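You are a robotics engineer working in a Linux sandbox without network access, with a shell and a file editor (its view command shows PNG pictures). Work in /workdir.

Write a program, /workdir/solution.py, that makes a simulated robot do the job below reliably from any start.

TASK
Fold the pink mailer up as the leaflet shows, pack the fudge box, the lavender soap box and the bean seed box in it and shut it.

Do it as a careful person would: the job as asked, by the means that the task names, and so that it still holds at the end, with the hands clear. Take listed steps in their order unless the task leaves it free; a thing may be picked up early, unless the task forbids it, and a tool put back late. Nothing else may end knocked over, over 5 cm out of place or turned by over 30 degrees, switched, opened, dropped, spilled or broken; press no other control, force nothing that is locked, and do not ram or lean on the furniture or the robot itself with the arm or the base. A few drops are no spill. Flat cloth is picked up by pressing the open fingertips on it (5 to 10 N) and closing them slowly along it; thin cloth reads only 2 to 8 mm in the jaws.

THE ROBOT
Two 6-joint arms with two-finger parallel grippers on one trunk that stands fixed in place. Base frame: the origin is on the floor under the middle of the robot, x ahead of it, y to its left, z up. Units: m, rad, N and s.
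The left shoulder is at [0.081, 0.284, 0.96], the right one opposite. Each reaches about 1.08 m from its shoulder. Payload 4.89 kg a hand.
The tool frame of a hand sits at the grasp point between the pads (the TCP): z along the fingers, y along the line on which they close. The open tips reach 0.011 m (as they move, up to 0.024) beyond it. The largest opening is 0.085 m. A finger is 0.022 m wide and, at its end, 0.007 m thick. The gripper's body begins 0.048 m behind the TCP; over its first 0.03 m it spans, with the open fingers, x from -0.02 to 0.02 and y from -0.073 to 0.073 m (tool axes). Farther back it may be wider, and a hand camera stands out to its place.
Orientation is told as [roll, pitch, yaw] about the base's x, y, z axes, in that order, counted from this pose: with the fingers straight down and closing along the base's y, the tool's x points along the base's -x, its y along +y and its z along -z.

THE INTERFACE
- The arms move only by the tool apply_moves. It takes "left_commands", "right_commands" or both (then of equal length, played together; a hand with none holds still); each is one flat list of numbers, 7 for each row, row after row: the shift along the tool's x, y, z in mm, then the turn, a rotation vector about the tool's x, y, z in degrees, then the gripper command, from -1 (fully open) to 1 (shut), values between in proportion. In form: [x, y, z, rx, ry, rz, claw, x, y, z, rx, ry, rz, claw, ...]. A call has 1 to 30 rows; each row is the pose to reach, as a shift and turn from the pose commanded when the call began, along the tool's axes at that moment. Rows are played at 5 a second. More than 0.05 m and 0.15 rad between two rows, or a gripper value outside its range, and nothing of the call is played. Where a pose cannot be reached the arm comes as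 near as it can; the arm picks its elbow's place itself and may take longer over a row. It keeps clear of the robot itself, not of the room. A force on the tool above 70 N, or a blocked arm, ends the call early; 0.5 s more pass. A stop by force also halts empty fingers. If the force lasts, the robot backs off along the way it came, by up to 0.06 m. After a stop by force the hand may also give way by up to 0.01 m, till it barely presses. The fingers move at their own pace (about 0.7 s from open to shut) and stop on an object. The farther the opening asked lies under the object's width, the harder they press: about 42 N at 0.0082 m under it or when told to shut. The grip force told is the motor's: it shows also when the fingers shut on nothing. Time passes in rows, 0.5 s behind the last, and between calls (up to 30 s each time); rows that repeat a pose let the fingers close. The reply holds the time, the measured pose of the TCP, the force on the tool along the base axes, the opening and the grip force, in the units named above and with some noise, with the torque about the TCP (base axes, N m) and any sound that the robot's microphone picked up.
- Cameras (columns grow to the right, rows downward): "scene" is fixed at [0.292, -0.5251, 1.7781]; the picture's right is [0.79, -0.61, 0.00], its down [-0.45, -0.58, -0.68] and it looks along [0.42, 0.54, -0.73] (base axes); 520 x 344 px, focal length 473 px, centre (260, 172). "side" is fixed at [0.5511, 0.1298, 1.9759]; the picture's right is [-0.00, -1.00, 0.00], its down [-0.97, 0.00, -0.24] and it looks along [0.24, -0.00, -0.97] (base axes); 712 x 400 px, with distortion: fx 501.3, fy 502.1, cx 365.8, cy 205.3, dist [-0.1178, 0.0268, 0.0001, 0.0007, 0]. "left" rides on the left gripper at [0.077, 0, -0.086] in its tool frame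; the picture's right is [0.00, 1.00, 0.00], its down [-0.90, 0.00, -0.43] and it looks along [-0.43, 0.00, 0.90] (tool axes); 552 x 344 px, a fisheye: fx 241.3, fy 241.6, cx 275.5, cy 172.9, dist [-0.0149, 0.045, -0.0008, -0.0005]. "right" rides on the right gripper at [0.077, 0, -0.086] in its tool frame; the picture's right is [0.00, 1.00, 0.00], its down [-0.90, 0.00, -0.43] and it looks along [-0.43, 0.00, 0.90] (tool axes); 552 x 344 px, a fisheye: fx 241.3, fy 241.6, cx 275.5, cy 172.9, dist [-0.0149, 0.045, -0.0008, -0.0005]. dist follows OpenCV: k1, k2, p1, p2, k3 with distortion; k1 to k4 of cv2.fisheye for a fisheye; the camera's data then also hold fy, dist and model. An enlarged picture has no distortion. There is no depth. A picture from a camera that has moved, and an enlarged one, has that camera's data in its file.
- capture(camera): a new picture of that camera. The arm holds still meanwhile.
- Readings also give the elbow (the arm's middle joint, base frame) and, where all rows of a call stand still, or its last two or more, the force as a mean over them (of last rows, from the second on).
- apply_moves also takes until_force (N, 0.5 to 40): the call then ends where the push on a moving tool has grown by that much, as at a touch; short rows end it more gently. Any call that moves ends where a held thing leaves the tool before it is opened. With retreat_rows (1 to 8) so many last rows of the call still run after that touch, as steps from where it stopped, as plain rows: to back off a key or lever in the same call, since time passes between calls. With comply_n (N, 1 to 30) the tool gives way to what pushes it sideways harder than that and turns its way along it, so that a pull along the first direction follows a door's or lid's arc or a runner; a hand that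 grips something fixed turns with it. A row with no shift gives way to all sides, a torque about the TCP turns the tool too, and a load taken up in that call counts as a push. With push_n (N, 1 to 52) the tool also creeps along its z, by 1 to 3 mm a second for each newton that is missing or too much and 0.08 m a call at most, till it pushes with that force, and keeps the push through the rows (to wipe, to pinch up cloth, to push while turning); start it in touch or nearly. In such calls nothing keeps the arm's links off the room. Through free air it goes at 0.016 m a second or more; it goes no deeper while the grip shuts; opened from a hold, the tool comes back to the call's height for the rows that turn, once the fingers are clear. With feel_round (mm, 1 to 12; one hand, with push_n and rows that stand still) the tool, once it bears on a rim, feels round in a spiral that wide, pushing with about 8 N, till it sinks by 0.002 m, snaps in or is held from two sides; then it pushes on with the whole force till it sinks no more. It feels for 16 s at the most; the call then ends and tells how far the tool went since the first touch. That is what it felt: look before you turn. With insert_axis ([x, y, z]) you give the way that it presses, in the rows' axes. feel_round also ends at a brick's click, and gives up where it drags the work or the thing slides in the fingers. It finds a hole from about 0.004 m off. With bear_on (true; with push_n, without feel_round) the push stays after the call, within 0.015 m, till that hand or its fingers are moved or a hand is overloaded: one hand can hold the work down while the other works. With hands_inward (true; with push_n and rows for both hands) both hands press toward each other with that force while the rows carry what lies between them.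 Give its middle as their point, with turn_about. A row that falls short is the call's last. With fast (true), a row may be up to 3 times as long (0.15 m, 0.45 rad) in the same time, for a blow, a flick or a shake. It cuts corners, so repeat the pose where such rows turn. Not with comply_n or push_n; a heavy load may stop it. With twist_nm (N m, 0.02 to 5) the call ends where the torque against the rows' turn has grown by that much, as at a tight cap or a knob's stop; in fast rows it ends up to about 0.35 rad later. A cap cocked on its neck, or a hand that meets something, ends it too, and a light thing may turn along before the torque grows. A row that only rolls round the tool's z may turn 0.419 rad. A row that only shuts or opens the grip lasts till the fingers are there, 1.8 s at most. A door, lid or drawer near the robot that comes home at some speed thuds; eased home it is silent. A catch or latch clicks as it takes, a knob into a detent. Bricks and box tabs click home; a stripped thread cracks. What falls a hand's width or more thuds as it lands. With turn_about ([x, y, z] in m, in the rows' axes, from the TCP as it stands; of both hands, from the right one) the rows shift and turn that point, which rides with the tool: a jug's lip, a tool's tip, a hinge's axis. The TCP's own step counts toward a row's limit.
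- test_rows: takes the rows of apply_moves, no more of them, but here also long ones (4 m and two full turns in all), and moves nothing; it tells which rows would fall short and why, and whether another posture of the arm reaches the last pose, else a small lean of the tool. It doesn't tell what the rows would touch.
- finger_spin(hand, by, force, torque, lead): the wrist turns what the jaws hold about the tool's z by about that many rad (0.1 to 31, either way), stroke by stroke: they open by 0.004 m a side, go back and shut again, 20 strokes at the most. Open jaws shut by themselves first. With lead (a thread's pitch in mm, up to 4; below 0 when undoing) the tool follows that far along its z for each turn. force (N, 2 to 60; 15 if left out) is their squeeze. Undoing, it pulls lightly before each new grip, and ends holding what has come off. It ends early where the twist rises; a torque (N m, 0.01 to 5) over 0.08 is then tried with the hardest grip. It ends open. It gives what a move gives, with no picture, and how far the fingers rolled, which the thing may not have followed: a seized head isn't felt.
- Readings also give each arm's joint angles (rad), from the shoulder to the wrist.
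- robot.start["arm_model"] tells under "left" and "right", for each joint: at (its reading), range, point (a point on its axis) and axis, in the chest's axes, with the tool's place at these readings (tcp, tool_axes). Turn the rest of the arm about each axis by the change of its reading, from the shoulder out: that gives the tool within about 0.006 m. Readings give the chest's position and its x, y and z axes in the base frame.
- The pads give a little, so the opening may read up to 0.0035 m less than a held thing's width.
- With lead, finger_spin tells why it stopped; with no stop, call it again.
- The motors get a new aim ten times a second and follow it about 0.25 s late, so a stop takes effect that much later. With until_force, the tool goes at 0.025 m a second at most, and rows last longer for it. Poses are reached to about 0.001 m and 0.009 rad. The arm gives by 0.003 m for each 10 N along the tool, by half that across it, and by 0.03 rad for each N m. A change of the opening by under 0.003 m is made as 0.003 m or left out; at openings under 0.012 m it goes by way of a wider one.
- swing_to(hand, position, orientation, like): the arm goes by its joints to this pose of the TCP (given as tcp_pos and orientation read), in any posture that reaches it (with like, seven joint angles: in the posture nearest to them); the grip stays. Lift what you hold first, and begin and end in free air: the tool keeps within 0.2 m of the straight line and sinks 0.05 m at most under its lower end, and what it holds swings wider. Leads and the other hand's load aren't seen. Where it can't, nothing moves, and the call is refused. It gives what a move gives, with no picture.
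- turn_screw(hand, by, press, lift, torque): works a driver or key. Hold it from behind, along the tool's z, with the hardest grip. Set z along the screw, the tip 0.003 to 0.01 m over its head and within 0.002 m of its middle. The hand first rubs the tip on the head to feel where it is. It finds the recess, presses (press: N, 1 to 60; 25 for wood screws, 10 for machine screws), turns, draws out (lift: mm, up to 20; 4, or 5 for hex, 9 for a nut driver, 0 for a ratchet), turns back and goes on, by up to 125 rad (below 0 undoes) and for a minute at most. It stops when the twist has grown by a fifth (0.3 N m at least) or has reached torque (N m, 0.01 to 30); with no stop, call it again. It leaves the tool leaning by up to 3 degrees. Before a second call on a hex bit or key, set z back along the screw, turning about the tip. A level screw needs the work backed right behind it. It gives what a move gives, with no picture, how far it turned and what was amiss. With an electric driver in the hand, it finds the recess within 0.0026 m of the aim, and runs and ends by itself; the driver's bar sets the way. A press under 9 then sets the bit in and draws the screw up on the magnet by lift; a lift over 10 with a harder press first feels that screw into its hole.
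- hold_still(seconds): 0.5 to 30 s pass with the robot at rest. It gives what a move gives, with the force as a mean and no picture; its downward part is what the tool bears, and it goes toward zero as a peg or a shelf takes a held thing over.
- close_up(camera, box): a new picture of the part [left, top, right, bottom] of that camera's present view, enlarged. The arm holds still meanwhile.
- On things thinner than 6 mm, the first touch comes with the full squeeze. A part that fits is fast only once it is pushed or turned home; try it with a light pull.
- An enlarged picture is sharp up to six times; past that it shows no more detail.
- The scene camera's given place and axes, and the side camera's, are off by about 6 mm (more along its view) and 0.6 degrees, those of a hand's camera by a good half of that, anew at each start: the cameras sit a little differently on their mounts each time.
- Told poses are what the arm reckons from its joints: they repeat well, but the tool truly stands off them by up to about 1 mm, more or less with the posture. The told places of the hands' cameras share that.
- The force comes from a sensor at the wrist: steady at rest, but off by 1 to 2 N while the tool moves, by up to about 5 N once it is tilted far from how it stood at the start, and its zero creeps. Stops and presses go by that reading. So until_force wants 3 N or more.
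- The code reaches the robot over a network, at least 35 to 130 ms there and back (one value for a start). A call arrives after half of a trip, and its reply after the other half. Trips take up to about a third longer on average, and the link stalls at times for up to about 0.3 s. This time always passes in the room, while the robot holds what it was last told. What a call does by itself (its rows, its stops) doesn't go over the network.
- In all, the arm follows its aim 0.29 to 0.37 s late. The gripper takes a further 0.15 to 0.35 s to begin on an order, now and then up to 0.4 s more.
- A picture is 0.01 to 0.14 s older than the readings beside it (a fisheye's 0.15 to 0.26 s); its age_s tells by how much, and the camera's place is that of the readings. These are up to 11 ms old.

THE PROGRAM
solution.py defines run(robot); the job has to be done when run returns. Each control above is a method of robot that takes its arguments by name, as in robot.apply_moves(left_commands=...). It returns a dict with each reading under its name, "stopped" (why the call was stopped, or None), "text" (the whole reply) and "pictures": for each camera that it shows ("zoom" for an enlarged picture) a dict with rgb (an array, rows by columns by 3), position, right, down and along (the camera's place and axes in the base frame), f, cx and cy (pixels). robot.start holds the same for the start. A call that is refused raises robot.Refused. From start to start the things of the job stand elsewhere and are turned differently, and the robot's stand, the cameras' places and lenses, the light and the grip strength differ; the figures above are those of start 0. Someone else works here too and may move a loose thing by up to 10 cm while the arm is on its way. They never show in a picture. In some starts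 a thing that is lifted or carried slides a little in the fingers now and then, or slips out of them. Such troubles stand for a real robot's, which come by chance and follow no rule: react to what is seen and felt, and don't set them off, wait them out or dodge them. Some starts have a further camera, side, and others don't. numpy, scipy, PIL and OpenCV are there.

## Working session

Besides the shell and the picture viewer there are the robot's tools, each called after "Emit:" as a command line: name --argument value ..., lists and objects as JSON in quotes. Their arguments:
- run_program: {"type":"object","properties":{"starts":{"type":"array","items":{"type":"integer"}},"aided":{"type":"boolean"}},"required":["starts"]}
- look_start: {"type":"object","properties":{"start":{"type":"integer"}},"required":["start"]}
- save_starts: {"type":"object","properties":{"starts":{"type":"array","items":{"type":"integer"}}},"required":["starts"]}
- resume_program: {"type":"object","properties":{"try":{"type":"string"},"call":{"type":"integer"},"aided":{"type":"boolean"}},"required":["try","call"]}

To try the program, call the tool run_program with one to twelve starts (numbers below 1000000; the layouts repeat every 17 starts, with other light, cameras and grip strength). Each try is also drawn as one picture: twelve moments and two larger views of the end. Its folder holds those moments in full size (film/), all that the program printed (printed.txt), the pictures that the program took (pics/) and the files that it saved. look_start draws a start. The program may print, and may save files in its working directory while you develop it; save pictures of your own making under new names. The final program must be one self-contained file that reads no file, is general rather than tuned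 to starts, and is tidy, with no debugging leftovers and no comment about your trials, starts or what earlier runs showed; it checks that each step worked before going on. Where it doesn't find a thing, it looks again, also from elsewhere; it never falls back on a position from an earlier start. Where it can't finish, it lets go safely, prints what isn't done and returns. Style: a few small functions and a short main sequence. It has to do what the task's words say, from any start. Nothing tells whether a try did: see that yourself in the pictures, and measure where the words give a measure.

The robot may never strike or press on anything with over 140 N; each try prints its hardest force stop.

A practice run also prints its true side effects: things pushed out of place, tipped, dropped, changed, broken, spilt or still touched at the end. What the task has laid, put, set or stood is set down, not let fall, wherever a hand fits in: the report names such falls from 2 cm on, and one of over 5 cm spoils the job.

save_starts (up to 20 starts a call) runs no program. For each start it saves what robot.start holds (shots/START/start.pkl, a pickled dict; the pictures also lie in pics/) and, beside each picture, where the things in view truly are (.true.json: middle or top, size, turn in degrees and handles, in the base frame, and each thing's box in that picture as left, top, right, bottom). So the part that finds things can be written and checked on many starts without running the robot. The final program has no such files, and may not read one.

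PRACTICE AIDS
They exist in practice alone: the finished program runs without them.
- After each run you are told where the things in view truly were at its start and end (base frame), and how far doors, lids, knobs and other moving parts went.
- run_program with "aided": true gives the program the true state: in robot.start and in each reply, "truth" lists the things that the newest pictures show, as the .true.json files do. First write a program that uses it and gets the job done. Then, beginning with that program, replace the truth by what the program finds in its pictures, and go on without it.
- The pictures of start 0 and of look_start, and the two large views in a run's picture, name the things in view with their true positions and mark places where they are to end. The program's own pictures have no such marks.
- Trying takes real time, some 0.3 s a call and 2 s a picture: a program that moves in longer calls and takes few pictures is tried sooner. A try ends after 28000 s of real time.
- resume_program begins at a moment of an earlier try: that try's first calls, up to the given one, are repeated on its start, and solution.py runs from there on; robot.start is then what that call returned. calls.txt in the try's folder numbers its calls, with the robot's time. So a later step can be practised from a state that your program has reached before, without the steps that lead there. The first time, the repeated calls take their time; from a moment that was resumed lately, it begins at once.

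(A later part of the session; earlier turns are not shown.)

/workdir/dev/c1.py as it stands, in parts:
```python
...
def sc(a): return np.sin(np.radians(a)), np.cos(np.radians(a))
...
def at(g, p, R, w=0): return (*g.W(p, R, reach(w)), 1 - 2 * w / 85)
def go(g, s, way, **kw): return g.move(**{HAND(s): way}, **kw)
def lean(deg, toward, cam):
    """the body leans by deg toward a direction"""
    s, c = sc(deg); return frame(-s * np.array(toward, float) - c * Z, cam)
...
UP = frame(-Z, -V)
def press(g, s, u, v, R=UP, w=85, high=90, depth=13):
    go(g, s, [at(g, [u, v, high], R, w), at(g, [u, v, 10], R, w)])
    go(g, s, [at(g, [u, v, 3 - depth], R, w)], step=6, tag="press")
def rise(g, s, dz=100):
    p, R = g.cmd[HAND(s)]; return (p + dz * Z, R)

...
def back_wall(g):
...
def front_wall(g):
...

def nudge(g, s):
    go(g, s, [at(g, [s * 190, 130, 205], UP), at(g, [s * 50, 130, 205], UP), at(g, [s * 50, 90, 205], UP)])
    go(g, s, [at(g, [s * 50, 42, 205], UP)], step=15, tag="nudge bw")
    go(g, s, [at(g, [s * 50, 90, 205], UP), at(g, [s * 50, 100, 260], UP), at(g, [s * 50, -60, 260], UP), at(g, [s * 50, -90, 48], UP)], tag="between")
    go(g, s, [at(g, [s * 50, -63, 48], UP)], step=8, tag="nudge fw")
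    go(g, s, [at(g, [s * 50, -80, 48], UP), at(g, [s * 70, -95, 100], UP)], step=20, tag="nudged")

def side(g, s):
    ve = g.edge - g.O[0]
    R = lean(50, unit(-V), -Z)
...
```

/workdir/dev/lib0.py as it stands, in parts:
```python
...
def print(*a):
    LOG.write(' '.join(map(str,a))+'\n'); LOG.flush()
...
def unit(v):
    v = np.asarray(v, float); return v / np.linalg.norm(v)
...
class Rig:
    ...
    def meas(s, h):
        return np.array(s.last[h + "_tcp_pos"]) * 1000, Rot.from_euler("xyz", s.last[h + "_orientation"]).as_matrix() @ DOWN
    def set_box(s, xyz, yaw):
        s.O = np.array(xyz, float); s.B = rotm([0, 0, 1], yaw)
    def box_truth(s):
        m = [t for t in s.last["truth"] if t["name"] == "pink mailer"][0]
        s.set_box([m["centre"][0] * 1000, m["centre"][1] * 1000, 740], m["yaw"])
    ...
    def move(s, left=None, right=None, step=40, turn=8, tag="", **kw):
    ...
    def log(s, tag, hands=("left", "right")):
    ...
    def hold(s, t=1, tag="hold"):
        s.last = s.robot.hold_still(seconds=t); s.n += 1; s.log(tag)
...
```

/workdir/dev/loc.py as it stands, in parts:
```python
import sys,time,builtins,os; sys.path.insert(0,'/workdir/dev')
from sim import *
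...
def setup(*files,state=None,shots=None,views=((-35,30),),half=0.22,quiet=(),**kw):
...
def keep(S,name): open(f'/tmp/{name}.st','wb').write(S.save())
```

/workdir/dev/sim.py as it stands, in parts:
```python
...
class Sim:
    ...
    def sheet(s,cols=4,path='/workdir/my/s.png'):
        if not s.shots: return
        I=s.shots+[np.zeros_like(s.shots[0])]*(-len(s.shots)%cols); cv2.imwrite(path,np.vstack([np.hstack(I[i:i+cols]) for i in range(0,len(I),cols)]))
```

```bash
cd /workdir/dev; cat ../runs/023_start10/log.txt | sed -E 's/ op85\..//g; s/ tilt0//; s/\[ +/[/g; s/  +/ /g' | cut -c1-230 | tail -22; cat > c2.py <<'EOF'
def ears(g, s, wall=85):
    RH = lean(12, -V, -V); u = -s * 28
    go(g, -s, [at(g, [u, 5, 90], RH, 70), at(g, [u, 5, 12], RH, 70)]); go(g, -s, [at(g, [u, 5, -10], RH, 70)], step=6, tag="press")
    sw, cw = sc(wall)
    for t in (1, -1):
        def push(gam, d, r=13):
            R = lean(52, unit(s * U - V * np.interp(gam, [60, 150], [0, 0.5]) * (t > 0)), -V)
            sg, cg = sc(gam); rad = t * cw * V + sw * Z; nin = -t * sw * V + cw * Z
            e, o = s * cg * U + sg * nin, s * sg * U - cg * nin
            return at(g, np.array([94.8 * s, 54 * t, 1.4]) + r * rad + d * e + o * (1.4 + 11 * abs(cg) + 5 * abs(sg)), R)
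        R = push(0, 30)[1]; R = g.B.T @ R
        go(g, s, [at(g, [s * 190, t * 100, 90], R), push(-30, 42)])
        go(g, s, [push(x, np.interp(x, [0, 70, 155], [41, 38, 38])) for x in list(range(0, 146, 20)) + [155]], step=10, tag=f"ear {s} {t}")
        g.hold(3)
        go(g, s, [push(x, d) for x, d in ((135, 39), (115, 40), (95, 41), (65, 42))] + [at(g, [s * 190, 0, 90], R)], step=20, tag="ear back")

def lock(g, s, z=9, rise_=3):
    go(g, s, [at(g, [s * (100.5 - w / 2), 0, h], UP, w) for w, h in ((38, 28), (35, 18), (31, z))], step=4, tag="low")
    go(g, s, [at(g, [s * (100 - w / 2), 0, z + rise_ * np.interp(w, [10, 22], [1, 0])], UP, w) for w in (26, 22, 18, 14, 10)], tag="close")
    go(g, s, [at(g, [s * 94.8, 0, z + rise_], UP, w) for w in (7, 7)], tag="pinch")
    for d in (8, 13, 18):
        go(g, s, [at(g, [s * 94.8, 0, z + rise_ - d], UP, 7)], step=2.5, tag=f"pull {d}")
    go(g, s, [at(g, [s * 94.8, 0, z + rise_ - 6], UP, 7)], step=4, tag=f"ease")

def tray(g):
    go(g, -1, [rise(g, -1), at(g, [-190, -20, 150], UP)]); ears(g, -1); g.box_truth()
    g.move(right=[rise(g, 1), at(g, [200, -20, 150], UP)])
    ears(g, 1); g.box_truth()
    nudge(g, 1)
    go(g, 1, [at(g, [200, -60, 120], UP)])
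    go(g, -1, [rise(g, -1)]); press(g, -1, -100, -8, w=70); g.box_truth()
    side(g, 1); lock(g, 1)
    go(g, -1, [rise(g, -1)]); g.box_truth()
    side(g, -1); lock(g, -1)
EOF
cat > /tmp/t.py <<'EOF'
import sys; sys.path.insert(0,'/workdir/dev')
from loc import *
ns,S,g=setup('c1.py','c2.py',state='fw',shots='ear -1|press|nudge bw|under|roll85|ease')
try: ns['tray'](g)
except Exception as e: print('EXC',repr(e))
keep(S,'tray'); S.sheet(4)
EOF
ls /tmp/*.st; time python3 /tmp/t.py | cut -c1-330
```

```text
#1 t=143/11 | r [49.5 90.1 205.3] e[-0.5 0. 0.1] F[-0.2 0.5 -0.3] | box[0. 0. 1.] yaw-90.0 TF=1 LBE=-10 LWT=1 LFE=-9 BW=84 FW=82
#2 nudge bw t=144/16 | r [50.4 43.6 205. ] e[0.4 1.4 -0.2] F[1. 7. -0.5] | box[-0. -1. 2.] yaw-91.0 TF=17 LBE=-10 LWT=1 LFE=-9 BW=86 LLW=-2 FW=82 L=10
#3 between t=148/24 | r [50.6 -90.5 48.2] e[0.6 -0.5 -0. ] F[-0.3 0.3 0.2] | box[-0. -1. 1.] yaw-90.0 LBE=-10 LWT=1 LFE=-9 FW=82 RFE=87 BW=86 LLW=-2 RBE=83
#4 nudge fw t=149/29 | r [50.4 -64.4 47.9] e[0.3 -1.4 -0.3] F[1.4 -3.6 0.9] | box[0. 0. 1.] yaw-90.0 LFE=-9 LBE=-10 FW=92 LWT=1 RFE=87 RBE=83 BW=86 LLW=-2
#5 nudged t=151/33 | r [70.2 -95.4 100.1] e[0.2 -0.4 -0.1] F[-0.2 -0.5 -0.9] | box[0. 1. 1.] yaw-90.0 LBE=-10 LFE=-9 LWT=1 RFE=87 BW=86 FW=86 LLW=-2 L=1 RBE=83
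#6 t=154/39 | r [202.1 -40.1 -29.8] e[0.8 0.1 0.6] F[1.1 -3.1 -0.7] | box[0. 1. 1.] yaw-90.0 LBE=-10 LFE=-9 LWT=1 BW=86 FW=86 RFE=87
#7 under side t=158/51 | r [124.6 -40. 104.9] e[0.7 0.2 0.2] F[1.7 -2.1 -1.4] | box[0. 1. 1.] yaw-90.0 RIW=4 LBE=-10 LFE=-9 LWT=1 RWT=5 RFE=88 ROW=80 BW=84 FW=86
#8 let go t=161/58 | r [240.1 -90.1 60.2] e[0.2 0.1 0. ] F[0.3 -1.9 -1. ] | box[0. 1. 1.] yaw-90.0 LBE=-10 LWT=1 LFE=-9 BW=84 FW=86 LLW=-2 RIW=1 RWT=1 L=1
#9 side ready t=164/65 | r [206.6 -0.1 38.2] e[0.4 -0.1 0.6] F[-0.4 -0.6 0.2] | box[0. 1. 1.] yaw-90.0 RIW=1 LBE=-10 LFE=-9 LWT=1 RWT=1 ROW=36 BW=84 FW=86 LLW=-1
#10 side up t=168/77 | r [113.2 -0.6 112.9] e[-0.1 -0.6 -0.7] F[0.9 0.2 -0.3] | box[0. 1. 1.] yaw-90.0 RIW=4 LBE=-10 LWT=1 LFE=-9 RWT=5 ROW=85 RFE=89 RBE=89
#11 roll40 t=171/83 | r [75.6 -0.7 105.8] e[0.9 -0.7 -0.7] F[2.1 0.2 -0.2] | box[0. 2. 1.] yaw-90.0 RIW=13 RWT=24 LBE=-10 LWT=1 LFE=-9 ROW=90 RFE=90 RBE=90
#12 roll85 t=173/87 | r [85.5 -0.8 69.3] e[0.1 -0.9 -0.6] F[-0.5 0.2 2. ] op59.9 | box[0. 2. 1.] yaw-90.0 RWT=73 RIW=11 ROW=88 LBE=-10 LWT=1 LFE=-9 RFE=89 RBE=89
#13 roll130 t=175/92 | r [78.3 -0.3 38.5] e[0.6 -0.3 0.7] F[1.3 0.3 4.4] op42.2 | box[0. 2. 1.] yaw-90.0 RWT=88 RIW=38 ROW=90 RFE=91 RBE=92 LBE=-10 LWT=1 LFE=-9 FW=86
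#14 low t=178/100 | r [85.2 -0.3 8. ] e[0.2 -0.3 -0.7] F[-0.8 -0.3 1.4] op31.1 | box[0. 2. 1.] yaw-90.0 RIW=68 ROW=89 RFE=89 RWT=92 RBE=89 LBE=-10 LWT=1 LFE=-9 FW=86
#15 close t=180/105 | r [94.3 -0.6 10.2] e[-0.7 -0.7 -2.3] F[-2.6 0.3 -3.4] op10.7 ff4 | box[0. 2. 2.] yaw-90.0 ROW=90 RIW=109 RFE=90 RWT=69 RBE=90 LBE=-10 LWT=1 LFE=-9
#16 pinch t=182/110 | r [95.1 -0.4 10.4] e[0.3 -0.5 -2. ] F[-1.8 0.8 -3.7] op9.2 ff18 | box[0. 2. 2.] yaw-90.0 ROW=90 RIW=110 RFE=90 RWT=70 RBE=90 LBE=-10 LWT=1 LFE=-9
#17 open t=183/113 | r [95. -0.8 11.6] e[0.2 -0.9 -0.8] F[-0.1 0.1 -0.5] op18.5 | box[0. 2. 1.] yaw-90.0 ROW=90 RIW=109 RFE=90 RWT=69 RBE=90 LBE=-10 LWT=1 LFE=-9
#18 off t=185/117 | r [95.7 -0.7 111.7] e[0.9 -0.8 -0.7] F[-0.1 -0.3 -0.4] op18.5 | box[0. 2. 1.] yaw-90.0 LBE=-10 LWT=1 LFE=-9 RWT=69 RIW=109 ROW=90 RFE=90 RBE=90
#20 t=187/122 | r [95.2 -0.8 79. ] e[0.2 -0.8 -1.2] F[-0.5 -0.1 -0.3] | box[0. 2. 1.] yaw-90.0 RWT=69 LBE=-10 LWT=1 RIW=109 LFE=-9 ROW=90 RFE=90 RBE=90
#21 top t=189/125 | r [94.9 -1. 67.6] e[-0.1 -1. 7.4] F[1.4 -7.3 19.8] | box[0. 2. 1.] yaw-90.0 RWT=70 RIW=109 ROW=90 RFE=90 LBE=-10 LWT=1 LFE=-9 RBE=90
#22 top off t=190/127 | r [95.6 -0.7 99.3] e[0.6 -0.8 -0.9] F[0.1 -0.2 -0.1] | box[0. 2. 1.] yaw-90.0 RWT=69 LBE=-10 LWT=1 LFE=-9 RIW=109 ROW=90 RFE=90 RBE=90
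#23 look t=193/133 | r [120.2 -0.6 109.6] e[0.1 -0.7 -0.6] F[-0.5 -0.5 -0.5] | box[0. 2. 1.] yaw-90.0 LBE=-10 LWT=1 LFE=-9 RWT=69 RIW=109 ROW=90 RFE=90 RBE=90
/tmp/bw.st
/tmp/ears1.st
/tmp/fw.st
/tmp/pre_side.st
/tmp/rolled.st
press t=86 rF[ 0.  -0.1 38.4] box[-0.   0.3  1.4] y-89.8 t0 FW=86 BW=87 | base~Lpad:34 base~Rpad:38
ear -1 1 t=93 lF[-2.3 -1.3  0.6] box[-0.1  0.1  1.4] y-89.8 t0 FW=86 BW=82 LBE=146 | base~Rpad:38 Lback ear~Lpad:4 Lback ear~LouterW:4
hold t=96 lF[-2.2 -1.3  0.5] rF[ 0.2  0.  37.6] box[-0.1  0.1  1.4] y-89.8 t0 FW=86 BW=82 LBE=146 | 
ear back t=98 lF[0. 0. 0.] box[-0.1  0.1  1.4] y-89.8 t0 FW=86 BW=87 LBE=83 | base~Rpad:38 Lback ear~Lpad:2
ear -1 -1 t=104 lF[-2.1  1.4  0.4] box[-0.1  0.2  1.4] y-89.8 t0 FW=81 BW=87 LFE=150 LBE=83 | base~Rpad:38 Lfront ear~Lpad:4
hold t=107 lF[-1.9  1.4  0.4] rF[ 0.3  0.1 37.5] box[-0.   0.3  1.4] y-89.7 t0 FW=81 BW=87 LFE=150 LBE=83 | 
ear back t=110 lF[0. 0. 0.] box[-0.   0.3  1.4] y-89.7 t0 FW=86 BW=87 LFE=86 LBE=83 | base~Rpad:38 Lfront ear~Lpad:2
press t=116 lF[-0.1 -0.1 38.4] box[ 0.  -0.   1.4] y-89.7 t0 FW=86 BW=87 LFE=86 LBE=83 | base~Rpad:32 base~Lpad:38
ear 1 1 t=122 rF[ 2.3 -1.3  0.6] box[-0.1 -0.1  1.4] y-89.8 t0 FW=86 BW=82 RBE=146 LFE=86 LBE=83 | base~Lpad:38 Rback ear~Rpad:4 Lback ear~LouterW:0
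hold t=125 lF[-0.2  0.  37.6] rF[ 2.2 -1.3  0.5] box[-0.1 -0.2  1.4] y-89.8 t0 FW=86 BW=82 RBE=146 LFE=86 LBE=83 | 
ear back t=128 rF[0. 0. 0.] box[-0.1 -0.2  1.4] y-89.7 t0 FW=86 BW=87 RBE=83 LFE=86 LBE=83 | base~Lpad:38 Rback ear~Rpad:2
ear 1 -1 t=134 rF[2.2 1.4 0.5] box[-0.2 -0.1  1.4] y-89.7 t0 FW=82 BW=87 RFE=149 RBE=83 LFE=86 LBE=83 | base~Lpad:38 Rfront ear~Rpad:4
hold t=137 lF[-0.3  0.  37.5] rF[1.9 1.4 0.4] box[-0.2 -0.1  1.4] y-89.7 t0 FW=82 BW=87 RFE=149 RBE=83 LFE=86 LBE=83 | 
ear back t=140 rF[0. 0. 0.] box[-0.2 -0.2  1.4] y-89.7 t0 FW=86 BW=87 RFE=85 RBE=83 LFE=86 LBE=83 | base~Lpad:38 Rfront ear~Rpad:2
nudge bw t=144 rF[ 0.   0.9 -0.3] box[ 0.  -0.   1.4] y-89.7 t0 FW=86 BW=92 L=6 RFE=85 RBE=83 LFE=86 LBE=83 | base~Lpad:38 Rpad~tuck:1 Rback ear~RouterW:2 Lback ear~LouterW:2
between t=147 rF[1.1 0.1 1. ] box[-0.   0.   1.4] y-89.7 t0 FW=86 BW=87 RFE=85 RBE=83 LFE=85 LBE=83 STOP | base~Lpad:120 Rpad~tuck:1 Rback ear~RouterW:2 Lback ear~LouterW:2 Lwrist~Rcoupler:102 !!arms GAP -25
nudge fw t=151 rF[ 8.6 -8.7 38.8] box[-0.4  0.2  1.3] y-89.7 t0 FW=86 BW=87 RFE=85 RBE=83 LFE=84 LBE=83 | base~Lpad:69 Lwrist~Rcoupler:41 frontW~Rpad:35 !!arms GAP -26
nudged t=152 rF[0. 0. 0.] box[-0.4  0.3  1.4] y-89.7 t0 FW=73 BW=87 RFE=85 RBE=83 LFE=86 LBE=83 | base~Lpad:40 frontW~Rpad:36 Lwrist~Rcoupler:14 Lcoupler~Lfront ear:1 !!arms GAP -4
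press t=157 lF[-0.2 -0.1 32.7] box[-0.3  0.3  1.4] y-89.7 t0 FW=86 BW=87 RFE=85 RBE=83 LFE=86 LBE=83 | base~Lpad:37 Lcoupler~Lfront ear:3 LouterW~Lpad:16
under side t=164 rF[ 1.3 -0.1 -0.6] box[-0.   1.   1.4] y-89.2 t0 FW=86 BW=86 RFE=87 RBE=87 ROW=77 RWT=6 RIW=5 LFE=86 LBE=83 | base~Lpad:17 LouterW~Lpad:17 RinnerW~Rpad:3 Rbacking~RinnerW:2
let go t=166 rF[0. 0. 0.] box[-0.   1.   1.4] y-89.2 t0 FW=86 BW=87 RFE=85 RBE=83 ROW=40 LFE=86 LBE=83 | base~Lpad:17 Rbacking~RinnerW:1 LouterW~Lpad:15
side ready t=169 rF[0. 0. 0.] box[-0.   0.9  1.4] y-89.2 t0 FW=86 BW=87 RFE=85 RBE=83 ROW=40 LFE=86 LBE=83 | base~Lpad:16 LouterW~Lpad:15
side up t=172 rF[ 1.3 -0.3 -0.4] box[-0.   0.9  1.4] y-89.2 t0 FW=86 BW=86 RFE=88 RBE=88 ROW=83 RWT=6 RIW=5 LFE=86 LBE=83 | base~Lpad:16 LouterW~Lpad:15 Rbacking~RinnerW:1
roll40 t=174 rF[ 3.  -0.   0.5] box[-0.1  0.9  1.4] y-89.2 t0 FW=86 BW=87 RFE=90 RBE=90 ROW=91 RWT=23 RIW=11 LFE=86 LBE=83 | base~Lpad:16 Rfront ear~RouterW:2 Rback ear~RouterW:2 Rbacking~RinnerW:3 LouterW~Lpad:15
roll85 t=176 rF[-0.1 -0.1  2.9] box[-0.1  0.9  1.4] y-89.2 t0 FW=86 BW=87 RFE=89 RBE=89 ROW=87 RWT=73 RIW=11 LFE=86 LBE=83 | base~Lpad:18 Rfront ear~RouterW:2 Rback ear~RouterW:2 Rbacking~RinnerW:3 LouterW~Lpad:16 RinnerW~Rpad:3
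roll130 t=178 rF[ 1.2 -0.   4.9] box[-0.1  0.9  1.4] y-89.2 t0 FW=86 BW=87 RFE=90 RBE=90 ROW=91 RWT=109 RIW=14 LFE=86 LBE=83 | base~Lpad:17 Rfront ear~RouterW:2 Rback ear~RouterW:2 RinnerW~Rpad:4 LouterW~Lpad:15 RouterW~Rpad:7 Rfront ear~Rwall top:3 Rback ear~Rwall top:3
low t=180 rF[-0.7  0.   2.9] box[-0.1  0.9  1.4] y-89.2 t0 FW=86 BW=87 RFE=89 RBE=89 ROW=90 RWT=107 RIW=51 LFE=86 LBE=83 | base~Lpad:17 Rfront ear~RouterW:1 Rfront ear~Rwall top:3 Rback ear~RouterW:1 Rback ear~Rwall top:3 RouterW~Rpad:5 RinnerW~Rpad:4 LouterW~Lpad:15 Rlink~RouterW:3
close t=182 rF[-0.9 -0.3 -2.3] box[-0.1  0.8  1.9] y-89.3 t0 FW=86 BW=87 RFE=89 RBE=89 ROW=89 RWT=85 RIW=93 LFE=86 LBE=83 | base~Lpad:18 Rfront ear~Rwall top:1 Rback ear~Rwall top:1 Rlink~RouterW:4 RouterW~Rpad:19 RinnerW~Rpad:17 LouterW~Lpad:15 base~RinnerW:19
pinch t=183 rF[-0.9 -0.4 -2.5] box[-0.1  0.8  1.7] y-89.3 t0 FW=86 BW=87 RFE=89 RBE=89 ROW=89 RWT=94 RIW=86 LFE=86 LBE=83 | base~Lpad:18 Rback ear~RouterW:0 Rback ear~RinnerW:1 RouterW~Rpad:13 RinnerW~Rpad:14 LouterW~Lpad:15 base~RinnerW:5
pull 8 t=184 rF[ 2.7 -0.3 10.2] box[-0.1  0.8  1.4] y-89.3 t0 FW=86 BW=87 RFE=89 RBE=89 ROW=90 RWT=102 RIW=78 LFE=86 LBE=83 | base~RinnerW:6 base~Lpad:17 RouterW~Rpad:13 RinnerW~Rpad:14 LouterW~Lpad:15
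pull 13 t=185 rF[ 1.2 -0.2 10.7] box[-0.1  0.8  1.4] y-89.3 t0 FW=86 BW=87 RFE=89 RBE=89 ROW=90 RWT=102 RIW=78 LFE=86 LBE=83 | base~RinnerW:7 base~Lpad:17 RouterW~Rpad:15 RinnerW~Rpad:14 LouterW~Lpad:15 base~Rpad:5
pull 18 t=186 rF[ 1.7 -0.2 23.5] box[-0.1  0.8  1.3] y-89.3 t0 FW=86 BW=87 RFE=89 RBE=89 ROW=89 RWT=99 RIW=81 LFE=86 LBE=83 | base~RinnerW:2 base~Lpad:16 base~Rpad:22 RouterW~Rpad:12 RinnerW~Rpad:9 LouterW~Lpad:15
ease t=187 rF[ 1.  -0.3 -3.4] box[-0.1  0.7  2.1] y-89.3 t0 FW=86 BW=87 RFE=89 RBE=89 ROW=89 RWT=98 RIW=82 LFE=86 LBE=83 | base~RinnerW:9 base~Lpad:18 base~Rpad:22 RouterW~Rpad:12 RinnerW~Rpad:16 LouterW~Lpad:15 Rfront ear~RinnerW:1 Rback ear~RinnerW:1
under side t=195 lF[-1.4 -0.3 -0.6] box[-0.   0.   5.9] y-89.8 t2 FW=86 BW=87 RFE=90 RBE=90 ROW=91 RWT=96 RIW=84 LFE=87 LBE=87 LOW=76 LWT=6 LIW=5 | base~RinnerW:10 base~Lpad:16 Rfront ear~RouterW:2 Rfront ear~RinnerW:1 Rback ear~RouterW:3 Rback ear~RinnerW:1 RouterW~Rpad:15 RinnerW~Rpad:16 LouterW~Lpad:11 LinnerW~Lpad:2 base~Rpa
let go t=197 lF[0. 0. 0.] box[-0.3  0.   3.1] y-89.6 t1 FW=86 BW=87 RFE=89 RBE=89 ROW=89 RWT=97 RIW=84 LFE=86 LBE=83 LOW=39 | base~RinnerW:7 base~Rpad:4 Rfront ear~RouterW:1 Rback ear~RouterW:1 RouterW~Rpad:15 RinnerW~Rpad:16 Lbacking~LinnerW:1 Rfront ear~RinnerW:1 Rback ear~RinnerW:2
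side ready t=200 lF[0. 0. 0.] box[-0.2  0.2  2.9] y-89.6 t1 FW=86 BW=87 RFE=89 RBE=89 ROW=89 RWT=96 RIW=84 LFE=86 LBE=83 LOW=39 | base~RinnerW:6 Rfront ear~RinnerW:1 Rback ear~RouterW:0 Rback ear~RinnerW:1 RouterW~Rpad:13 RinnerW~Rpad:13
side up t=203 lF[-1.3  0.1 -0.1] box[0.2 0.1 3. ] y-89.6 t0 FW=86 BW=87 RFE=89 RBE=89 ROW=89 RWT=97 RIW=84 LFE=88 LBE=88 LOW=83 LWT=6 LIW=5 | base~RinnerW:5 Rfront ear~RinnerW:1 Rback ear~RouterW:0 Rback ear~RinnerW:1 RouterW~Rpad:13 RinnerW~Rpad:13 Lbacking~LinnerW:1
roll40 t=205 lF[-3.2  0.   0.7] box[1.1 0.2 4.9] y-89.6 t1 FW=86 BW=87 RFE=90 RBE=90 ROW=91 RWT=97 RIW=84 LFE=90 LBE=90 LOW=91 LWT=23 LIW=11 | base~RinnerW:5 Rfront ear~RouterW:2 Rfront ear~RinnerW:1 Lfront ear~LouterW:2 Rback ear~RouterW:1 Rback ear~RinnerW:1 Lback ear~LouterW:2 RouterW~Rpad:14 RinnerW~Rpad:12 Lbacking~LinnerW:
roll85 t=207 lF[ 0.1 -0.   2.9] box[0.5 0.8 2.4] y-89.6 t0 FW=86 BW=87 RFE=89 RBE=89 ROW=89 RWT=96 RIW=84 LFE=89 LBE=89 LOW=87 LWT=73 LIW=11 | base~RinnerW:4 Lfront ear~LouterW:4 Rback ear~RouterW:0 Lback ear~LouterW:3 RouterW~Rpad:13 RinnerW~Rpad:11 Lbacking~LinnerW:3 Rfront ear~RinnerW:1 Rback ear~RinnerW:1 LinnerW~Lpad:3
roll130 t=209 lF[-1.  -0.   4.7] box[0.5 0.8 2.3] y-89.6 t0 FW=86 BW=87 RFE=89 RBE=89 ROW=89 RWT=97 RIW=84 LFE=90 LBE=90 LOW=91 LWT=109 LIW=14 | base~RinnerW:2 Rfront ear~RinnerW:1 Lfront ear~LouterW:2 Rback ear~RinnerW:1 Lback ear~LouterW:3 RouterW~Rpad:12 RinnerW~Rpad:11 LinnerW~Lpad:4 LouterW~Lpad:7 Lfront ear~Lwall top:3 Lba
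low t=211 lF[-0.4  0.   2.7] box[0.2 0.8 2.3] y-89.6 t0 FW=86 BW=87 RFE=89 RBE=89 ROW=89 RWT=96 RIW=84 LFE=89 LBE=89 LOW=90 LWT=106 LIW=52 | base~RinnerW:3 Rfront ear~RouterW:0 Rfront ear~RinnerW:3 Lfront ear~LouterW:1 Lfront ear~Lwall top:5 Rback ear~RouterW:1 Rback ear~RinnerW:3 Lback ear~LouterW:2 Lback ear~Lwall top:6 Router
close t=213 lF[ 1.  -0.   0.2] box[-0.5  0.8  3.3] y-89.6 t0 FW=86 BW=87 RFE=89 RBE=89 ROW=89 RWT=97 RIW=83 LFE=89 LBE=89 LOW=90 LWT=85 LIW=93 | base~RinnerW:6 Rback ear~RouterW:0 RouterW~Rpad:13 RinnerW~Rpad:13 Llink~LouterW:2 LouterW~Lpad:19 LinnerW~Lpad:18 base~LinnerW:20 Rfront ear~RinnerW:1 Rback ear~RinnerW:1
pinch t=214 lF[-0.1 -0.  -0.2] box[0.2 0.7 3.3] y-89.6 t0 FW=86 BW=87 RFE=89 RBE=89 ROW=90 RWT=98 RIW=83 LFE=89 LBE=89 LOW=90 LWT=93 LIW=88 | base~RinnerW:9 base~LinnerW:44 RouterW~Rpad:19 RinnerW~Rpad:20 LouterW~Lpad:27 LinnerW~Lpad:30
pull 8 t=215 lF[ 0.6 -0.1 11.2] box[0.3 0.8 2.4] y-89.6 t0 FW=86 BW=87 RFE=89 RBE=89 ROW=89 RWT=98 RIW=83 LFE=89 LBE=89 LOW=90 LWT=102 LIW=78 | base~RinnerW:5 base~LinnerW:5 Rback ear~RouterW:0 RouterW~Rpad:13 RinnerW~Rpad:12 LouterW~Lpad:13 LinnerW~Lpad:13 Rback ear~RinnerW:1 Rfront ear~RinnerW:1
pull 13 t=216 lF[-3.2 -0.  10.7] box[0.3 0.8 2.4] y-89.6 t0 FW=86 BW=87 RFE=89 RBE=89 ROW=89 RWT=97 RIW=83 LFE=89 LBE=89 LOW=90 LWT=103 LIW=78 | base~RinnerW:2 base~LinnerW:6 Rfront ear~RinnerW:1 Rback ear~RinnerW:1 RouterW~Rpad:12 RinnerW~Rpad:11 LouterW~Lpad:13 LinnerW~Lpad:13
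pull 18 t=217 lF[-1.4 -0.1 22.6] box[0.3 0.8 2.3] y-89.6 t0 FW=86 BW=87 RFE=89 RBE=89 ROW=89 RWT=97 RIW=83 LFE=89 LBE=89 LOW=90 LWT=101 LIW=79 | base~RinnerW:2 base~LinnerW:8 Rfront ear~RinnerW:1 Rback ear~RinnerW:1 RouterW~Rpad:12 RinnerW~Rpad:11 LouterW~Lpad:12 LinnerW~Lpad:15 base~Lpad:20
ease t=218 lF[-1.   0.  -0.7] box[0.1 0.8 3.9] y-89.6 t0 FW=86 BW=87 RFE=89 RBE=89 ROW=90 RWT=98 RIW=83 LFE=89 LBE=89 LOW=89 LWT=99 LIW=81 | base~RinnerW:6 base~LinnerW:8 base~Lpad:20 Rfront ear~RinnerW:1 Rback ear~RinnerW:1 Lback ear~LouterW:0 RouterW~Rpad:13 RinnerW~Rpad:13 LouterW~Lpad:13 LinnerW~Lpad:16 Lback ear~LinnerW:2
real	0m14.525s
user	0m14.496s
sys	0m0.090s
```

```bash
cd /workdir/dev; python3 - <<'EOF'
s=open('c2.py').read()
s=s.replace('''def tray(g):''','''def nudge(g, s):
    R = lean(35, s * U, -V)
    go(g, s, [at(g, [s * 190, 60, 150], R), at(g, [s * 190, 130, 205], R), at(g, [s * 60, 130, 205], R), at(g, [s * 60, 90, 205], R)])
    go(g, s, [at(g, [s * 60, 36, 205], R)], step=15, tag="nudge bw")
    go(g, s, [at(g, [s * 60, 90, 205], R), at(g, [s * 190, 100, 205], R), at(g, [s * 190, -90, 100], R), at(g, [s * 80, -90, 48], R)], tag="between")
    go(g, s, [at(g, [s * 80, -61, 48], R)], step=8, tag="nudge fw")
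    go(g, s, [at(g, [s * 80, -80, 48], R), at(g, [s * 150, -95, 80], R)], step=20, tag="nudged")

def tray(g):''').replace("z + rise_ - 6], UP, 7)], step=4","z + rise_ - 11], UP, 7)], step=4")
open('c2.py','w').write(s)
EOF
cat > e17.py <<'EOF'
def main(robot):
    g = Rig(robot); g.box_truth(); RN = UP
    O, B = g.O.copy(), g.B.copy()
    g.set_box([540, -300, 740], -90)
    go(g, 1, [at(g, [0, -40, 60], UP), at(g, [0, -40, -12], UP)])
    go(g, 1, [at(g, [0, 100, -12], UP)], step=4, until_force=4, tag="edge")
    g.edge = g.meas("right")[0][0] + 11; print("edge", g.edge)
    go(g, 1, [at(g, [0, -10, -12], UP), at(g, [0, -10, 100], UP)])
    g.O, g.B = O, B
    g.move(left=[at(g,[-195,70,60],RN),at(g,[-195,70,1],RN)], right=[at(g,[195,70,100],RN),at(g,[195,70,1],RN)], tag="above")
    g.set_box([g.edge + 28, O[1] + 10, 740], -90)
    g.move(left=[at(g,[-195,60.7,1],RN),at(g,[-195,66,1],RN)], right=[at(g,[195,60.7,1],RN),at(g,[195,66,1],RN)], step=12, tag="push")
    g.move(left=[at(g,[-195,66,120],RN)], right=[at(g,[195,66,120],RN)], tag="up")
    g.box_truth()
    back_wall(g); g.box_truth()
    front_wall(g); g.box_truth()
    tray(g); print(g.O, g.B[:,0])
EOF
python3 /tmp/t.py | cut -c1-250 | grep -E "nudge|between|GAP|EXC|limit|unreach"; ./mk lib0.py c1.py c2.py e17.py
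```

```text
nudge bw t=144 rF[-0.   1.5 -0.4] box[ 0.  -0.   1.4] y-89.7 t0 FW=86 BW=92 L=8 T=3 RFE=85 RBE=83 LFE=86 LBE=83 | base~Lpad:38 Rpad~tuck:1 Rback ear~RouterW:3 Lback ear~LouterW:3 Lbackbox~lid:0
between t=147 rF[0. 0. 0.] box[0.  0.  1.4] y-89.7 t0 FW=86 BW=87 RFE=85 RBE=83 LFE=86 LBE=83 | base~Lpad:38 Rpad~tuck:2 Rback ear~RouterW:3 Lback ear~LouterW:3
nudge fw t=149 rF[ 0.2 -6.9  0.5] box[0.  0.1 1.4] y-89.7 t0 FW=92 BW=87 RFE=85 RBE=83 LFE=85 LBE=83 | base~Lpad:38 frontW~Rpad:7 base~Rfront ear:2 base~Lfront ear:2 Rfront ear~RouterW:1 Lfront ear~LouterW:1
nudged t=150 rF[0. 0. 0.] box[0.  0.1 1.4] y-89.7 t0 FW=86 BW=87 RFE=85 RBE=83 LFE=86 LBE=83 | base~Rfront ear:1 base~Lfront ear:1 base~Lpad:38 frontW~Rpad:5 Rfront ear~RouterW:1 Lfront ear~LouterW:1
```

Emit:
run_program --starts '[10,14]' --aided true

```text
start 10: the program ran to its end; ended at 272 s after 93 calls; force stops 0; side effects: gift mailer is still touched; gift mailer right side is still touched; gift mailer right inner is still touched; gift mailer left side is still touched; gift mailer left inner is still touched; picture: runs/026_start10/film.png
truly, at the start (base frame, m): pink mailer middle [0.731, 0.028, 0.741], turned -87.0 degrees; fudge box middle [0.695, 0.374, 0.749], turned 166.0 degrees; pink mailer inside top [0.735, 0.028, 0.743], turned -87.0 degrees; lavender soap box middle [0.653, -0.233, 0.749], turned 126.0 degrees; bean seed box middle [0.785, -0.421, 0.749], turned -78.0 degrees; pink mailer left inner wall middle [0.721, 0.227, 0.741], turned to 0.0 degrees (shut 90.0, open 0.0); pink mailer left front ear middle [0.641, 0.142, 0.741], turned to -0.0 degrees (shut 90.0, open 0.0); pink mailer left wall top middle [0.722, 0.192, 0.741], turned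 to 0.0 degrees (shut 90.0, open 0.0); pink mailer left outer wall middle [0.724, 0.158, 0.741], turned to -0.0 degrees (shut 90.0, open 0.0); pink mailer left back ear middle [0.809, 0.151, 0.741], turned to 0.0 degrees (shut 90.0, open 0.0); pink mailer front wall middle [0.646, 0.023, 0.741], turned to 0.0 degrees (shut 90.0, open 0.0); pink mailer right inner wall middle [0.742, -0.171, 0.741], turned to 0.0 degrees (shut 90.0, open 0.0); pink mailer right front ear middle [0.654, -0.095, 0.741], turned to -0.0 degrees (shut 90.0, open 0.0); pink mailer right wall top middle [0.74, -0.137, 0.741], turned to 0.0 degrees (shut 90.0, open 0.0); pink mailer right outer wall middle [0.738, -0.102, 0.741], turned to -0.0 degrees (shut 90.0, open 0.0); pink mailer back wall middle [0.817, 0.032, 0.741], turned to -0.0 degrees (shut 90.0, open 0.0)
truly, at the end (base frame, m): pink mailer middle [0.605, 0.031, 0.741], turned -89.0 degrees; fudge box middle [0.695, 0.374, 0.749], turned 166.0 degrees; pink mailer inside top [0.609, 0.031, 0.743], turned -89.0 degrees; lavender soap box middle [0.649, -0.236, 0.749], turned 136.0 degrees; bean seed box middle [0.785, -0.421, 0.749], turned -78.0 degrees; pink mailer right outer wall middle [0.606, -0.067, 0.773], turned to 89.7 degrees (shut 90.0, open 0.0); pink mailer left outer wall middle [0.603, 0.129, 0.773], turned to 89.8 degrees (shut 90.0, open 0.0); pink mailer right inner wall middle [0.606, -0.061, 0.775], turned to 99.8 degrees (shut 90.0, open 0.0); pink mailer left inner wall middle [0.603, 0.123, 0.775], turned to 99.5 degrees (shut 90.0, open 0.0); pink mailer left back ear middle [0.634, 0.127, 0.772], turned to 89.5 degrees (shut 90.0, open 0.0); pink mailer right back ear middle [0.637, -0.064, 0.772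], turned to 89.5 degrees (shut 90.0, open 0.0); pink mailer right front ear middle [0.576, -0.065, 0.772], turned to 89.5 degrees (shut 90.0, open 0.0); pink mailer left front ear middle [0.573, 0.126, 0.772], turned to 89.5 degrees (shut 90.0, open 0.0); pink mailer right wall top middle [0.606, -0.064, 0.805], turned to 80.5 degrees (shut 90.0, open 0.0); pink mailer left wall top middle [0.603, 0.126, 0.805], turned to 80.9 degrees (shut 90.0, open 0.0); pink mailer left lid wing middle [0.659, 0.142, 0.857], turned to 0.0 degrees (shut 90.0, open 0.0)
truly, parts that move: pink mailer left inner wall turns from 90 (shut) to 0 (open) degrees: 0 at the start, 0 to 109.3 on the way, 99.5 at the end; pink mailer left front ear turns from 90 (shut) to 0 (open) degrees: -0 at the start, -22.8 to 153.1 on the way, 89.5 at the end; pink mailer left wall top turns from 90 (shut) to 0 (open) degrees: 0 at the start, -0.1 to 99.5 on the way, 80.9 at the end; pink mailer left outer wall turns from 90 (shut) to 0 (open) degrees: -0 at the start, -0 to 90.4 on the way, 89.8 at the end; pink mailer left back ear turns from 90 (shut) to 0 (open) degrees: 0 at the start, -24.2 to 145.4 on the way, 89.5 at the end; pink mailer front wall turns from 90 (shut) to 0 (open) degrees: 0 at the start, -1.1 to 144.6 on the way, 87.9 at the end; pink mailer right inner wall turns from 90 (shut) to 0 (open) degrees: 0 at the start, 0 to 109.1 on the way, 99.8 at the end; pink mailer right front ear turns from 90 (shut) to 0 (open) degrees: -0 at the start, -22.8 to 150.9 on the way, 89.5 at the end

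start 14: the program ran to its end; ended at 231 s after 78 calls; force stops 0; side effects: gift mailer is still touched; gift mailer right side is still touched; gift mailer right inner is still touched; picture: runs/026_start14/film.png
truly, at the start (base frame, m): pink mailer middle [0.746, -0.151, 0.741], turned -86.0 degrees; fudge box middle [0.852, 0.16, 0.749], turned -26.0 degrees; pink mailer inside top [0.75, -0.151, 0.743], turned -86.0 degrees; lavender soap box middle [0.858, -0.377, 0.749], turned -63.0 degrees; bean seed box middle [0.782, -0.487, 0.749], turned 134.0 degrees; pink mailer right front ear middle [0.671, -0.276, 0.741], turned to -0.0 degrees (shut 90.0, open 0.0); pink mailer left inner wall middle [0.731, 0.048, 0.741], turned to 0.0 degrees (shut 90.0, open 0.0); pink mailer right inner wall middle [0.761, -0.349, 0.741], turned to 0.0 degrees (shut 90.0, open 0.0); pink mailer right wall top middle [0.759, -0.315, 0.741], turned to 0.0 degrees (shut 90.0, open 0.0); pink mailer left wall top middle [0.733, 0.013, 0.741], turned to 0.0 degrees (shut 90.0, open 0.0); pink mailer right outer wall middle [0.756, -0.281, 0.741], turned to -0.0 degrees (shut 90.0, open 0.0); pink mailer left outer wall middle [0.736, -0.021, 0.741], turned to -0.0 degrees (shut 90.0, open 0.0); pink mailer left front ear middle [0.653, -0.039, 0.741], turned to -0.0 degrees (shut 90.0, open 0.0); pink mailer front wall middle [0.661, -0.158, 0.741], turned to 0.0 degrees (shut 90.0, open 0.0); pink mailer left back ear middle [0.821, -0.026, 0.741], turned to 0.0 degrees (shut 90.0, open 0.0); pink mailer right back ear middle [0.839, -0.263, 0.741], turned to 0.0 degrees (shut 90.0, open 0.0)
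truly, at the end (base frame, m): pink mailer middle [0.656, -0.148, 0.741], turned -90.0 degrees; fudge box middle [0.852, 0.16, 0.749], turned -26.0 degrees; pink mailer inside top [0.66, -0.148, 0.743], turned -90.0 degrees; lavender soap box middle [0.858, -0.377, 0.749], turned -63.0 degrees; bean seed box middle [0.782, -0.487, 0.749], turned 134.0 degrees; pink mailer right outer wall middle [0.656, -0.246, 0.773], turned to 89.7 degrees (shut 90.0, open 0.0); pink mailer right inner wall middle [0.656, -0.24, 0.775], turned to 99.1 degrees (shut 90.0, open 0.0); pink mailer right front ear middle [0.624, -0.243, 0.772], turned to 89.5 degrees (shut 90.0, open 0.0); pink mailer right back ear middle [0.687, -0.243, 0.772], turned to 89.5 degrees (shut 90.0, open 0.0); pink mailer right wall top middle [0.656, -0.243, 0.805], turned to 81.3 degrees (shut 90.0, open 0.0); pink mailer left lid wing middle [0.713, -0.037, 0.857], turned to 0.0 degrees (shut 90.0, open 0.0); pink mailer left front ear middle [0.624, -0.05, 0.772], turned to 83.9 degrees (shut 90.0, open 0.0); pink mailer left back ear middle [0.687, -0.051, 0.772], turned to 84.7 degrees (shut 90.0, open 0.0); pink mailer right lid wing middle [0.713, -0.258, 0.857], turned to 0.0 degrees (shut 90.0, open 0.0); pink mailer front wall middle [0.6, -0.148, 0.773], turned to 87.9 degrees (shut 90.0, open 0.0); pink mailer back wall middle [0.711, -0.148, 0.773], turned to 87.9 degrees (shut 90.0, open 0.0)
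truly, parts that move: pink mailer right front ear turns from 90 (shut) to 0 (open) degrees: -0 at the start, -20 to 151.2 on the way, 89.5 at the end; pink mailer left inner wall turns from 90 (shut) to 0 (open) degrees: 0 at the start, 0 to 0.1 on the way, 0.1 at the end; pink mailer right inner wall turns from 90 (shut) to 0 (open) degrees: 0 at the start, 0 to 109.6 on the way, 99.1 at the end; pink mailer right wall top turns from 90 (shut) to 0 (open) degrees: 0 at the start, -0.1 to 90.5 on the way, 81.3 at the end; pink mailer left wall top turns from 90 (shut) to 0 (open) degrees: 0 at the start, -0.1 to 0.4 on the way, 0.4 at the end; pink mailer right outer wall turns from 90 (shut) to 0 (open) degrees: -0 at the start, -0 to 90.4 on the way, 89.7 at the end; pink mailer left outer wall turns from 90 (shut) to 0 (open) degrees: -0 at the start, -0 to 0.4 on the way, -0 at the end; pink mailer left front ear turns from 90 (shut) to 0 (open) degrees: -0 at the start, -20 to 149.7 on the way, 83.9 at the end
```

```bash
cd /workdir; cat > dev/lg <<'EOF'
#!/bin/bash
# lg <run glob> [grep] [width]
cd /workdir; for d in $(ls -d runs/$1*); do echo "== $d"; cat $d/log.txt 2>/dev/null | grep -vE '^#[0-9]+  t=|text:' | grep -E "${2:-.}" | sed -E 's/ op85\..//g; s/ tilt0//; s/\[ +/[/g; s/  +/ /g; s/ e\[-?[01]\.[0-9]? +-?[01]\.[0-9]? +-?[01]\.[0-9]? ?\]//g; s/ [LR][FB]E=(8[89]|9[01])//g; s/SOUND heard://' | cut -c1-${3:-220}; done
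EOF
chmod +x dev/lg; dev/lg 026_start10 "nudge|pinch|pull|ease|under|let go|side|low|close"; dev/lg 026_start14 | tail -8;  tail -3 runs/026_start14/log.txt | cut -c1-400; ls -la --time-style=full-iso runs/026*/log.txt
```

```text
== runs/026_start10
#9 under t=23/30 | r [62. 250. 12.1] F[-0.1 -1. -0.1] | box[-0. -1. 8.] yaw-90.0 tilt12 FW=-1
#52 nudge bw t=180/274 | r [60.6 36.1 204.9] F[0. 0.8 -0.1] | box[0. 0. 1.] yaw-90.0 BW=93 FW=82 LBE=83 LFE=87 TF=1 L=8 RBE=82 RFE=86
#54 nudge fw t=186/286 | r [80.4 -63. 48.8] F[2.4 -9.4 2.4] | box[0. 1. 1.] yaw-89.0 RFE=86 BW=86 FW=93 LFE=87 LBE=83 RBE=82 L=1
#55 nudged t=188/288 | r [150.1 -95. 80.9] F[-0.9 -0.9 0. ] | box[0. 1. 1.] yaw-89.0 BW=86 FW=86 LBE=83 LFE=87 RFE=86 L=1 RBE=82
#62 under side t=204/315 | r [124.1 -43.1 105. ] F[1.9 -2.5 -1.4] | box[0. 1. 1.] yaw-89.0 LFE=87 LBE=83 RIW=4 RWT=5 ROW=80 FW=86 BW=84
#63 let go t=207/321 | r [240.6 -89.8 60.3] F[0.6 -2.6 -1.5] | box[0. 1. 1.] yaw-89.0 LFE=87 LBE=83 FW=86 BW=84 RIW=1 RWT=1 L=1
#64 side ready t=211/327 | r [206.3 0. 37.4] F[-0.5 -0.3 -0.3] | box[0. 1. 1.] yaw-89.0 LFE=87 LBE=83 RIW=1 LWT=1 RWT=1 ROW=36 FW=86 BW=84
#65 side up t=214/335 | r [113.9 -0.4 114.1] F[0.7 -0.2 -0.2] | box[0. 1. 1.] yaw-89.0 LFE=87 RIW=4 LBE=83 LWT=1 RWT=5 ROW=85
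#69 low t=223/353 | r [84.7 -0.4 8.8] F[-1.1 -1.4 0.8] op31.1 | box[0. 1. 1.] yaw-89.0 RIW=68 ROW=89 LFE=87 RWT=91 LBE=83 LWT=1 FW=86
#70 close t=225/357 | r [95. -0.3 10.9] F[-2.4 -0.1 -2.8] op9.2 ff2 | box[0. 1. 2.] yaw-89.0 ROW=90 RIW=109 LFE=87 RWT=71 LBE=83 LWT=1
#71 pinch t=227/360 | r [95.2 -0.6 11. ] F[-0.8 1.3 -2.6] op9.2 ff12 | box[0. 1. 2.] yaw-89.0 ROW=90 RIW=109 LFE=87 RWT=71 LBE=83 LWT=1
#72 pull 8 t=228/364 | r [95. -0.6 10.2] e[0.2 -0.6 5.7] F[1.3 -3.2 13.1] op9.2 ff11 | box[0. 1. 1.] yaw-89.0 ROW=90 RIW=107 LFE=87 RWT=73 LBE=83 LWT=1
#73 pull 13 t=230/366 | r [95.3 -0.1 7.9] e[0.4 -0.2 8.4] F[2.5 -4.3 17.7] op9.2 ff13  click, click | box[0. 1. 1.] yaw-89.0 ROW=90 RIW=100 LFE=87 RWT=80 LBE=83 LWT=1
#74 pull 18 t=231/369 | r [95. 0.8 3.4] e[0.2 0.7 8.9] F[2.5 -3.9 19.4] op9.2 ff12 | box[0. 1. 1.] yaw-89.0 ROW=90 RIW=100 LFE=87 RWT=81 LBE=83 LWT=1
#75 ease t=232/373 | r [95.1 0.9 3.4] F[-0.5 0.5 4.4] op9.2 ff11 | box[0. 1. 1.] yaw-89.0 ROW=90 RIW=100 LFE=87 RWT=81 LBE=83 LWT=1
#79 under side t=243/404 | l [-123.4 -45.5 104.9] F[-2.7 -1.2 -3.2] | box[0. 1. 4.] yaw-90.0 tilt1 ROW=90 RIW=100 RWT=80 LIW=4 LWT=5 LOW=76 BW=88
#80 let go t=246/410 | l [-239.2 -90.9 60.6] F[-2. 0.1 -2.4] | box[0. 0. 2.] yaw-89.0 ROW=90 RIW=100 RWT=80 BW=88 FW=88 LIW=1 L=1 LWT=1
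#81 side ready t=249/417 | l [-205.9 -1. 38.4] F[-1.8 -1.3 1. ] | box[0. 0. 2.] yaw-89.0 ROW=90 RIW=100 RWT=80 LIW=1 LWT=1 LOW=34 BW=88 FW=88
#82 side up t=252/425 | l [-113. -0.8 114.3] F[-0.7 -0.2 0. ] | box[0. 0. 2.] yaw-89.0 ROW=90 RIW=100 LIW=5 RWT=80 LWT=5 LOW=85 BW=88
#87 low t=264/452 | l [-84.4 -0.1 9. ] F[0.8 0.1 1.1] op30.7 | box[1. -0. 2.] yaw-89.0 LIW=60 ROW=90 RIW=100 LOW=90 LWT=99 RWT=80 FW=88
#88 close t=266/457 | l [-94.5 -0.2 12. ] F[2.9 -0.3 -0.9] op11.1 ff5 | box[0. 0. 2.] yaw-89.0 LIW=109 LOW=90 ROW=90 RIW=100 LWT=70 RWT=80
#89 pinch t=267/461 | l [-94.6 0.2 12.1] F[0.3 0.1 -0.7] op9.2 ff13 | box[1. -0. 2.] yaw-89.0 LOW=90 LIW=109 ROW=90 RIW=100 LWT=71 RWT=80
#90 pull 8 t=269/465 | l [-94.4 0.2 11. ] e[0.4 0.1 6.5] F[-1.2 -3.7 13.5] op9.2 ff12 | box[1. -0. 2.] yaw-89.0 LOW=90 LIW=107 ROW=90 RIW=100 LWT=73 RWT=80
#91 pull 13 t=270/468 | l [-94.3 0.7 8.6] e[0.5 0.5 9.1] F[0.1 -3.8 19.2] op9.2 ff13  click, click | box[1. -0. 2.] yaw-89.0 LOW=90 LIW=100 ROW=90 RIW=100 LWT=81 RWT=80
#92 pull 18 t=271/471 | l [-94.2 1.4 3.9] e[0.5 1.1 9.4] F[-0.2 -3.1 20.6] op9.2 ff13 | box[1. -0. 2.] yaw-89.0 ROW=90 LOW=90 RIW=100 LIW=100 LWT=81 RWT=80
#93 ease t=272/473 | l [-94.3 1.2 3.8] e[0.4 1. 2.3] F[0.1 1.4 3.5] op9.2 ff13 | box[1. -0. 1.] yaw-89.0 ROW=90 LOW=90 RIW=100 LIW=100 RWT=80 LWT=81
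#77 ease t=230/368 | r [95.1 0.8 3.2] F[2.2 2.1 5. ] op9.3 ff5 | box[0. 2. 1.] yaw-90.0 ROW=90 RIW=99 LFE=84 RWT=81 LBE=85
_finger_force: 5.5
right_joint angles: [0.072, 0.625, 0.0, 1.801, 2.426, 1.569, 0.072]
right_elbow: [0.3069, -0.3952, 1.3051]
left joints allow a turn about the tool's z of: [3.491, -2.443]
chest position: [-0.0001, -0.0, 0.9601]
chest axes: [[1.0, 0.0, 0.0001], [0.0, 1.0, 0.0], [-0.0001, 0.0, 1.0]]
STOPPED fell short
chest position: [-0.0001, -0.0, 0.9601]
chest axes: [[1.0, 0.0, 0.0001], [0.0, 1.0, 0.0], [-0.0001, 0.0, 1.0]]
STOPPED fell short
-rw-r--r-- 1 agent agent 15278 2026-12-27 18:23:58.200449893 +0000 runs/026_start10/log.txt
-rw-r--r-- 1 agent agent 12572 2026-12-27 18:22:16.449839387 +0000 runs/026_start14/log.txt
```

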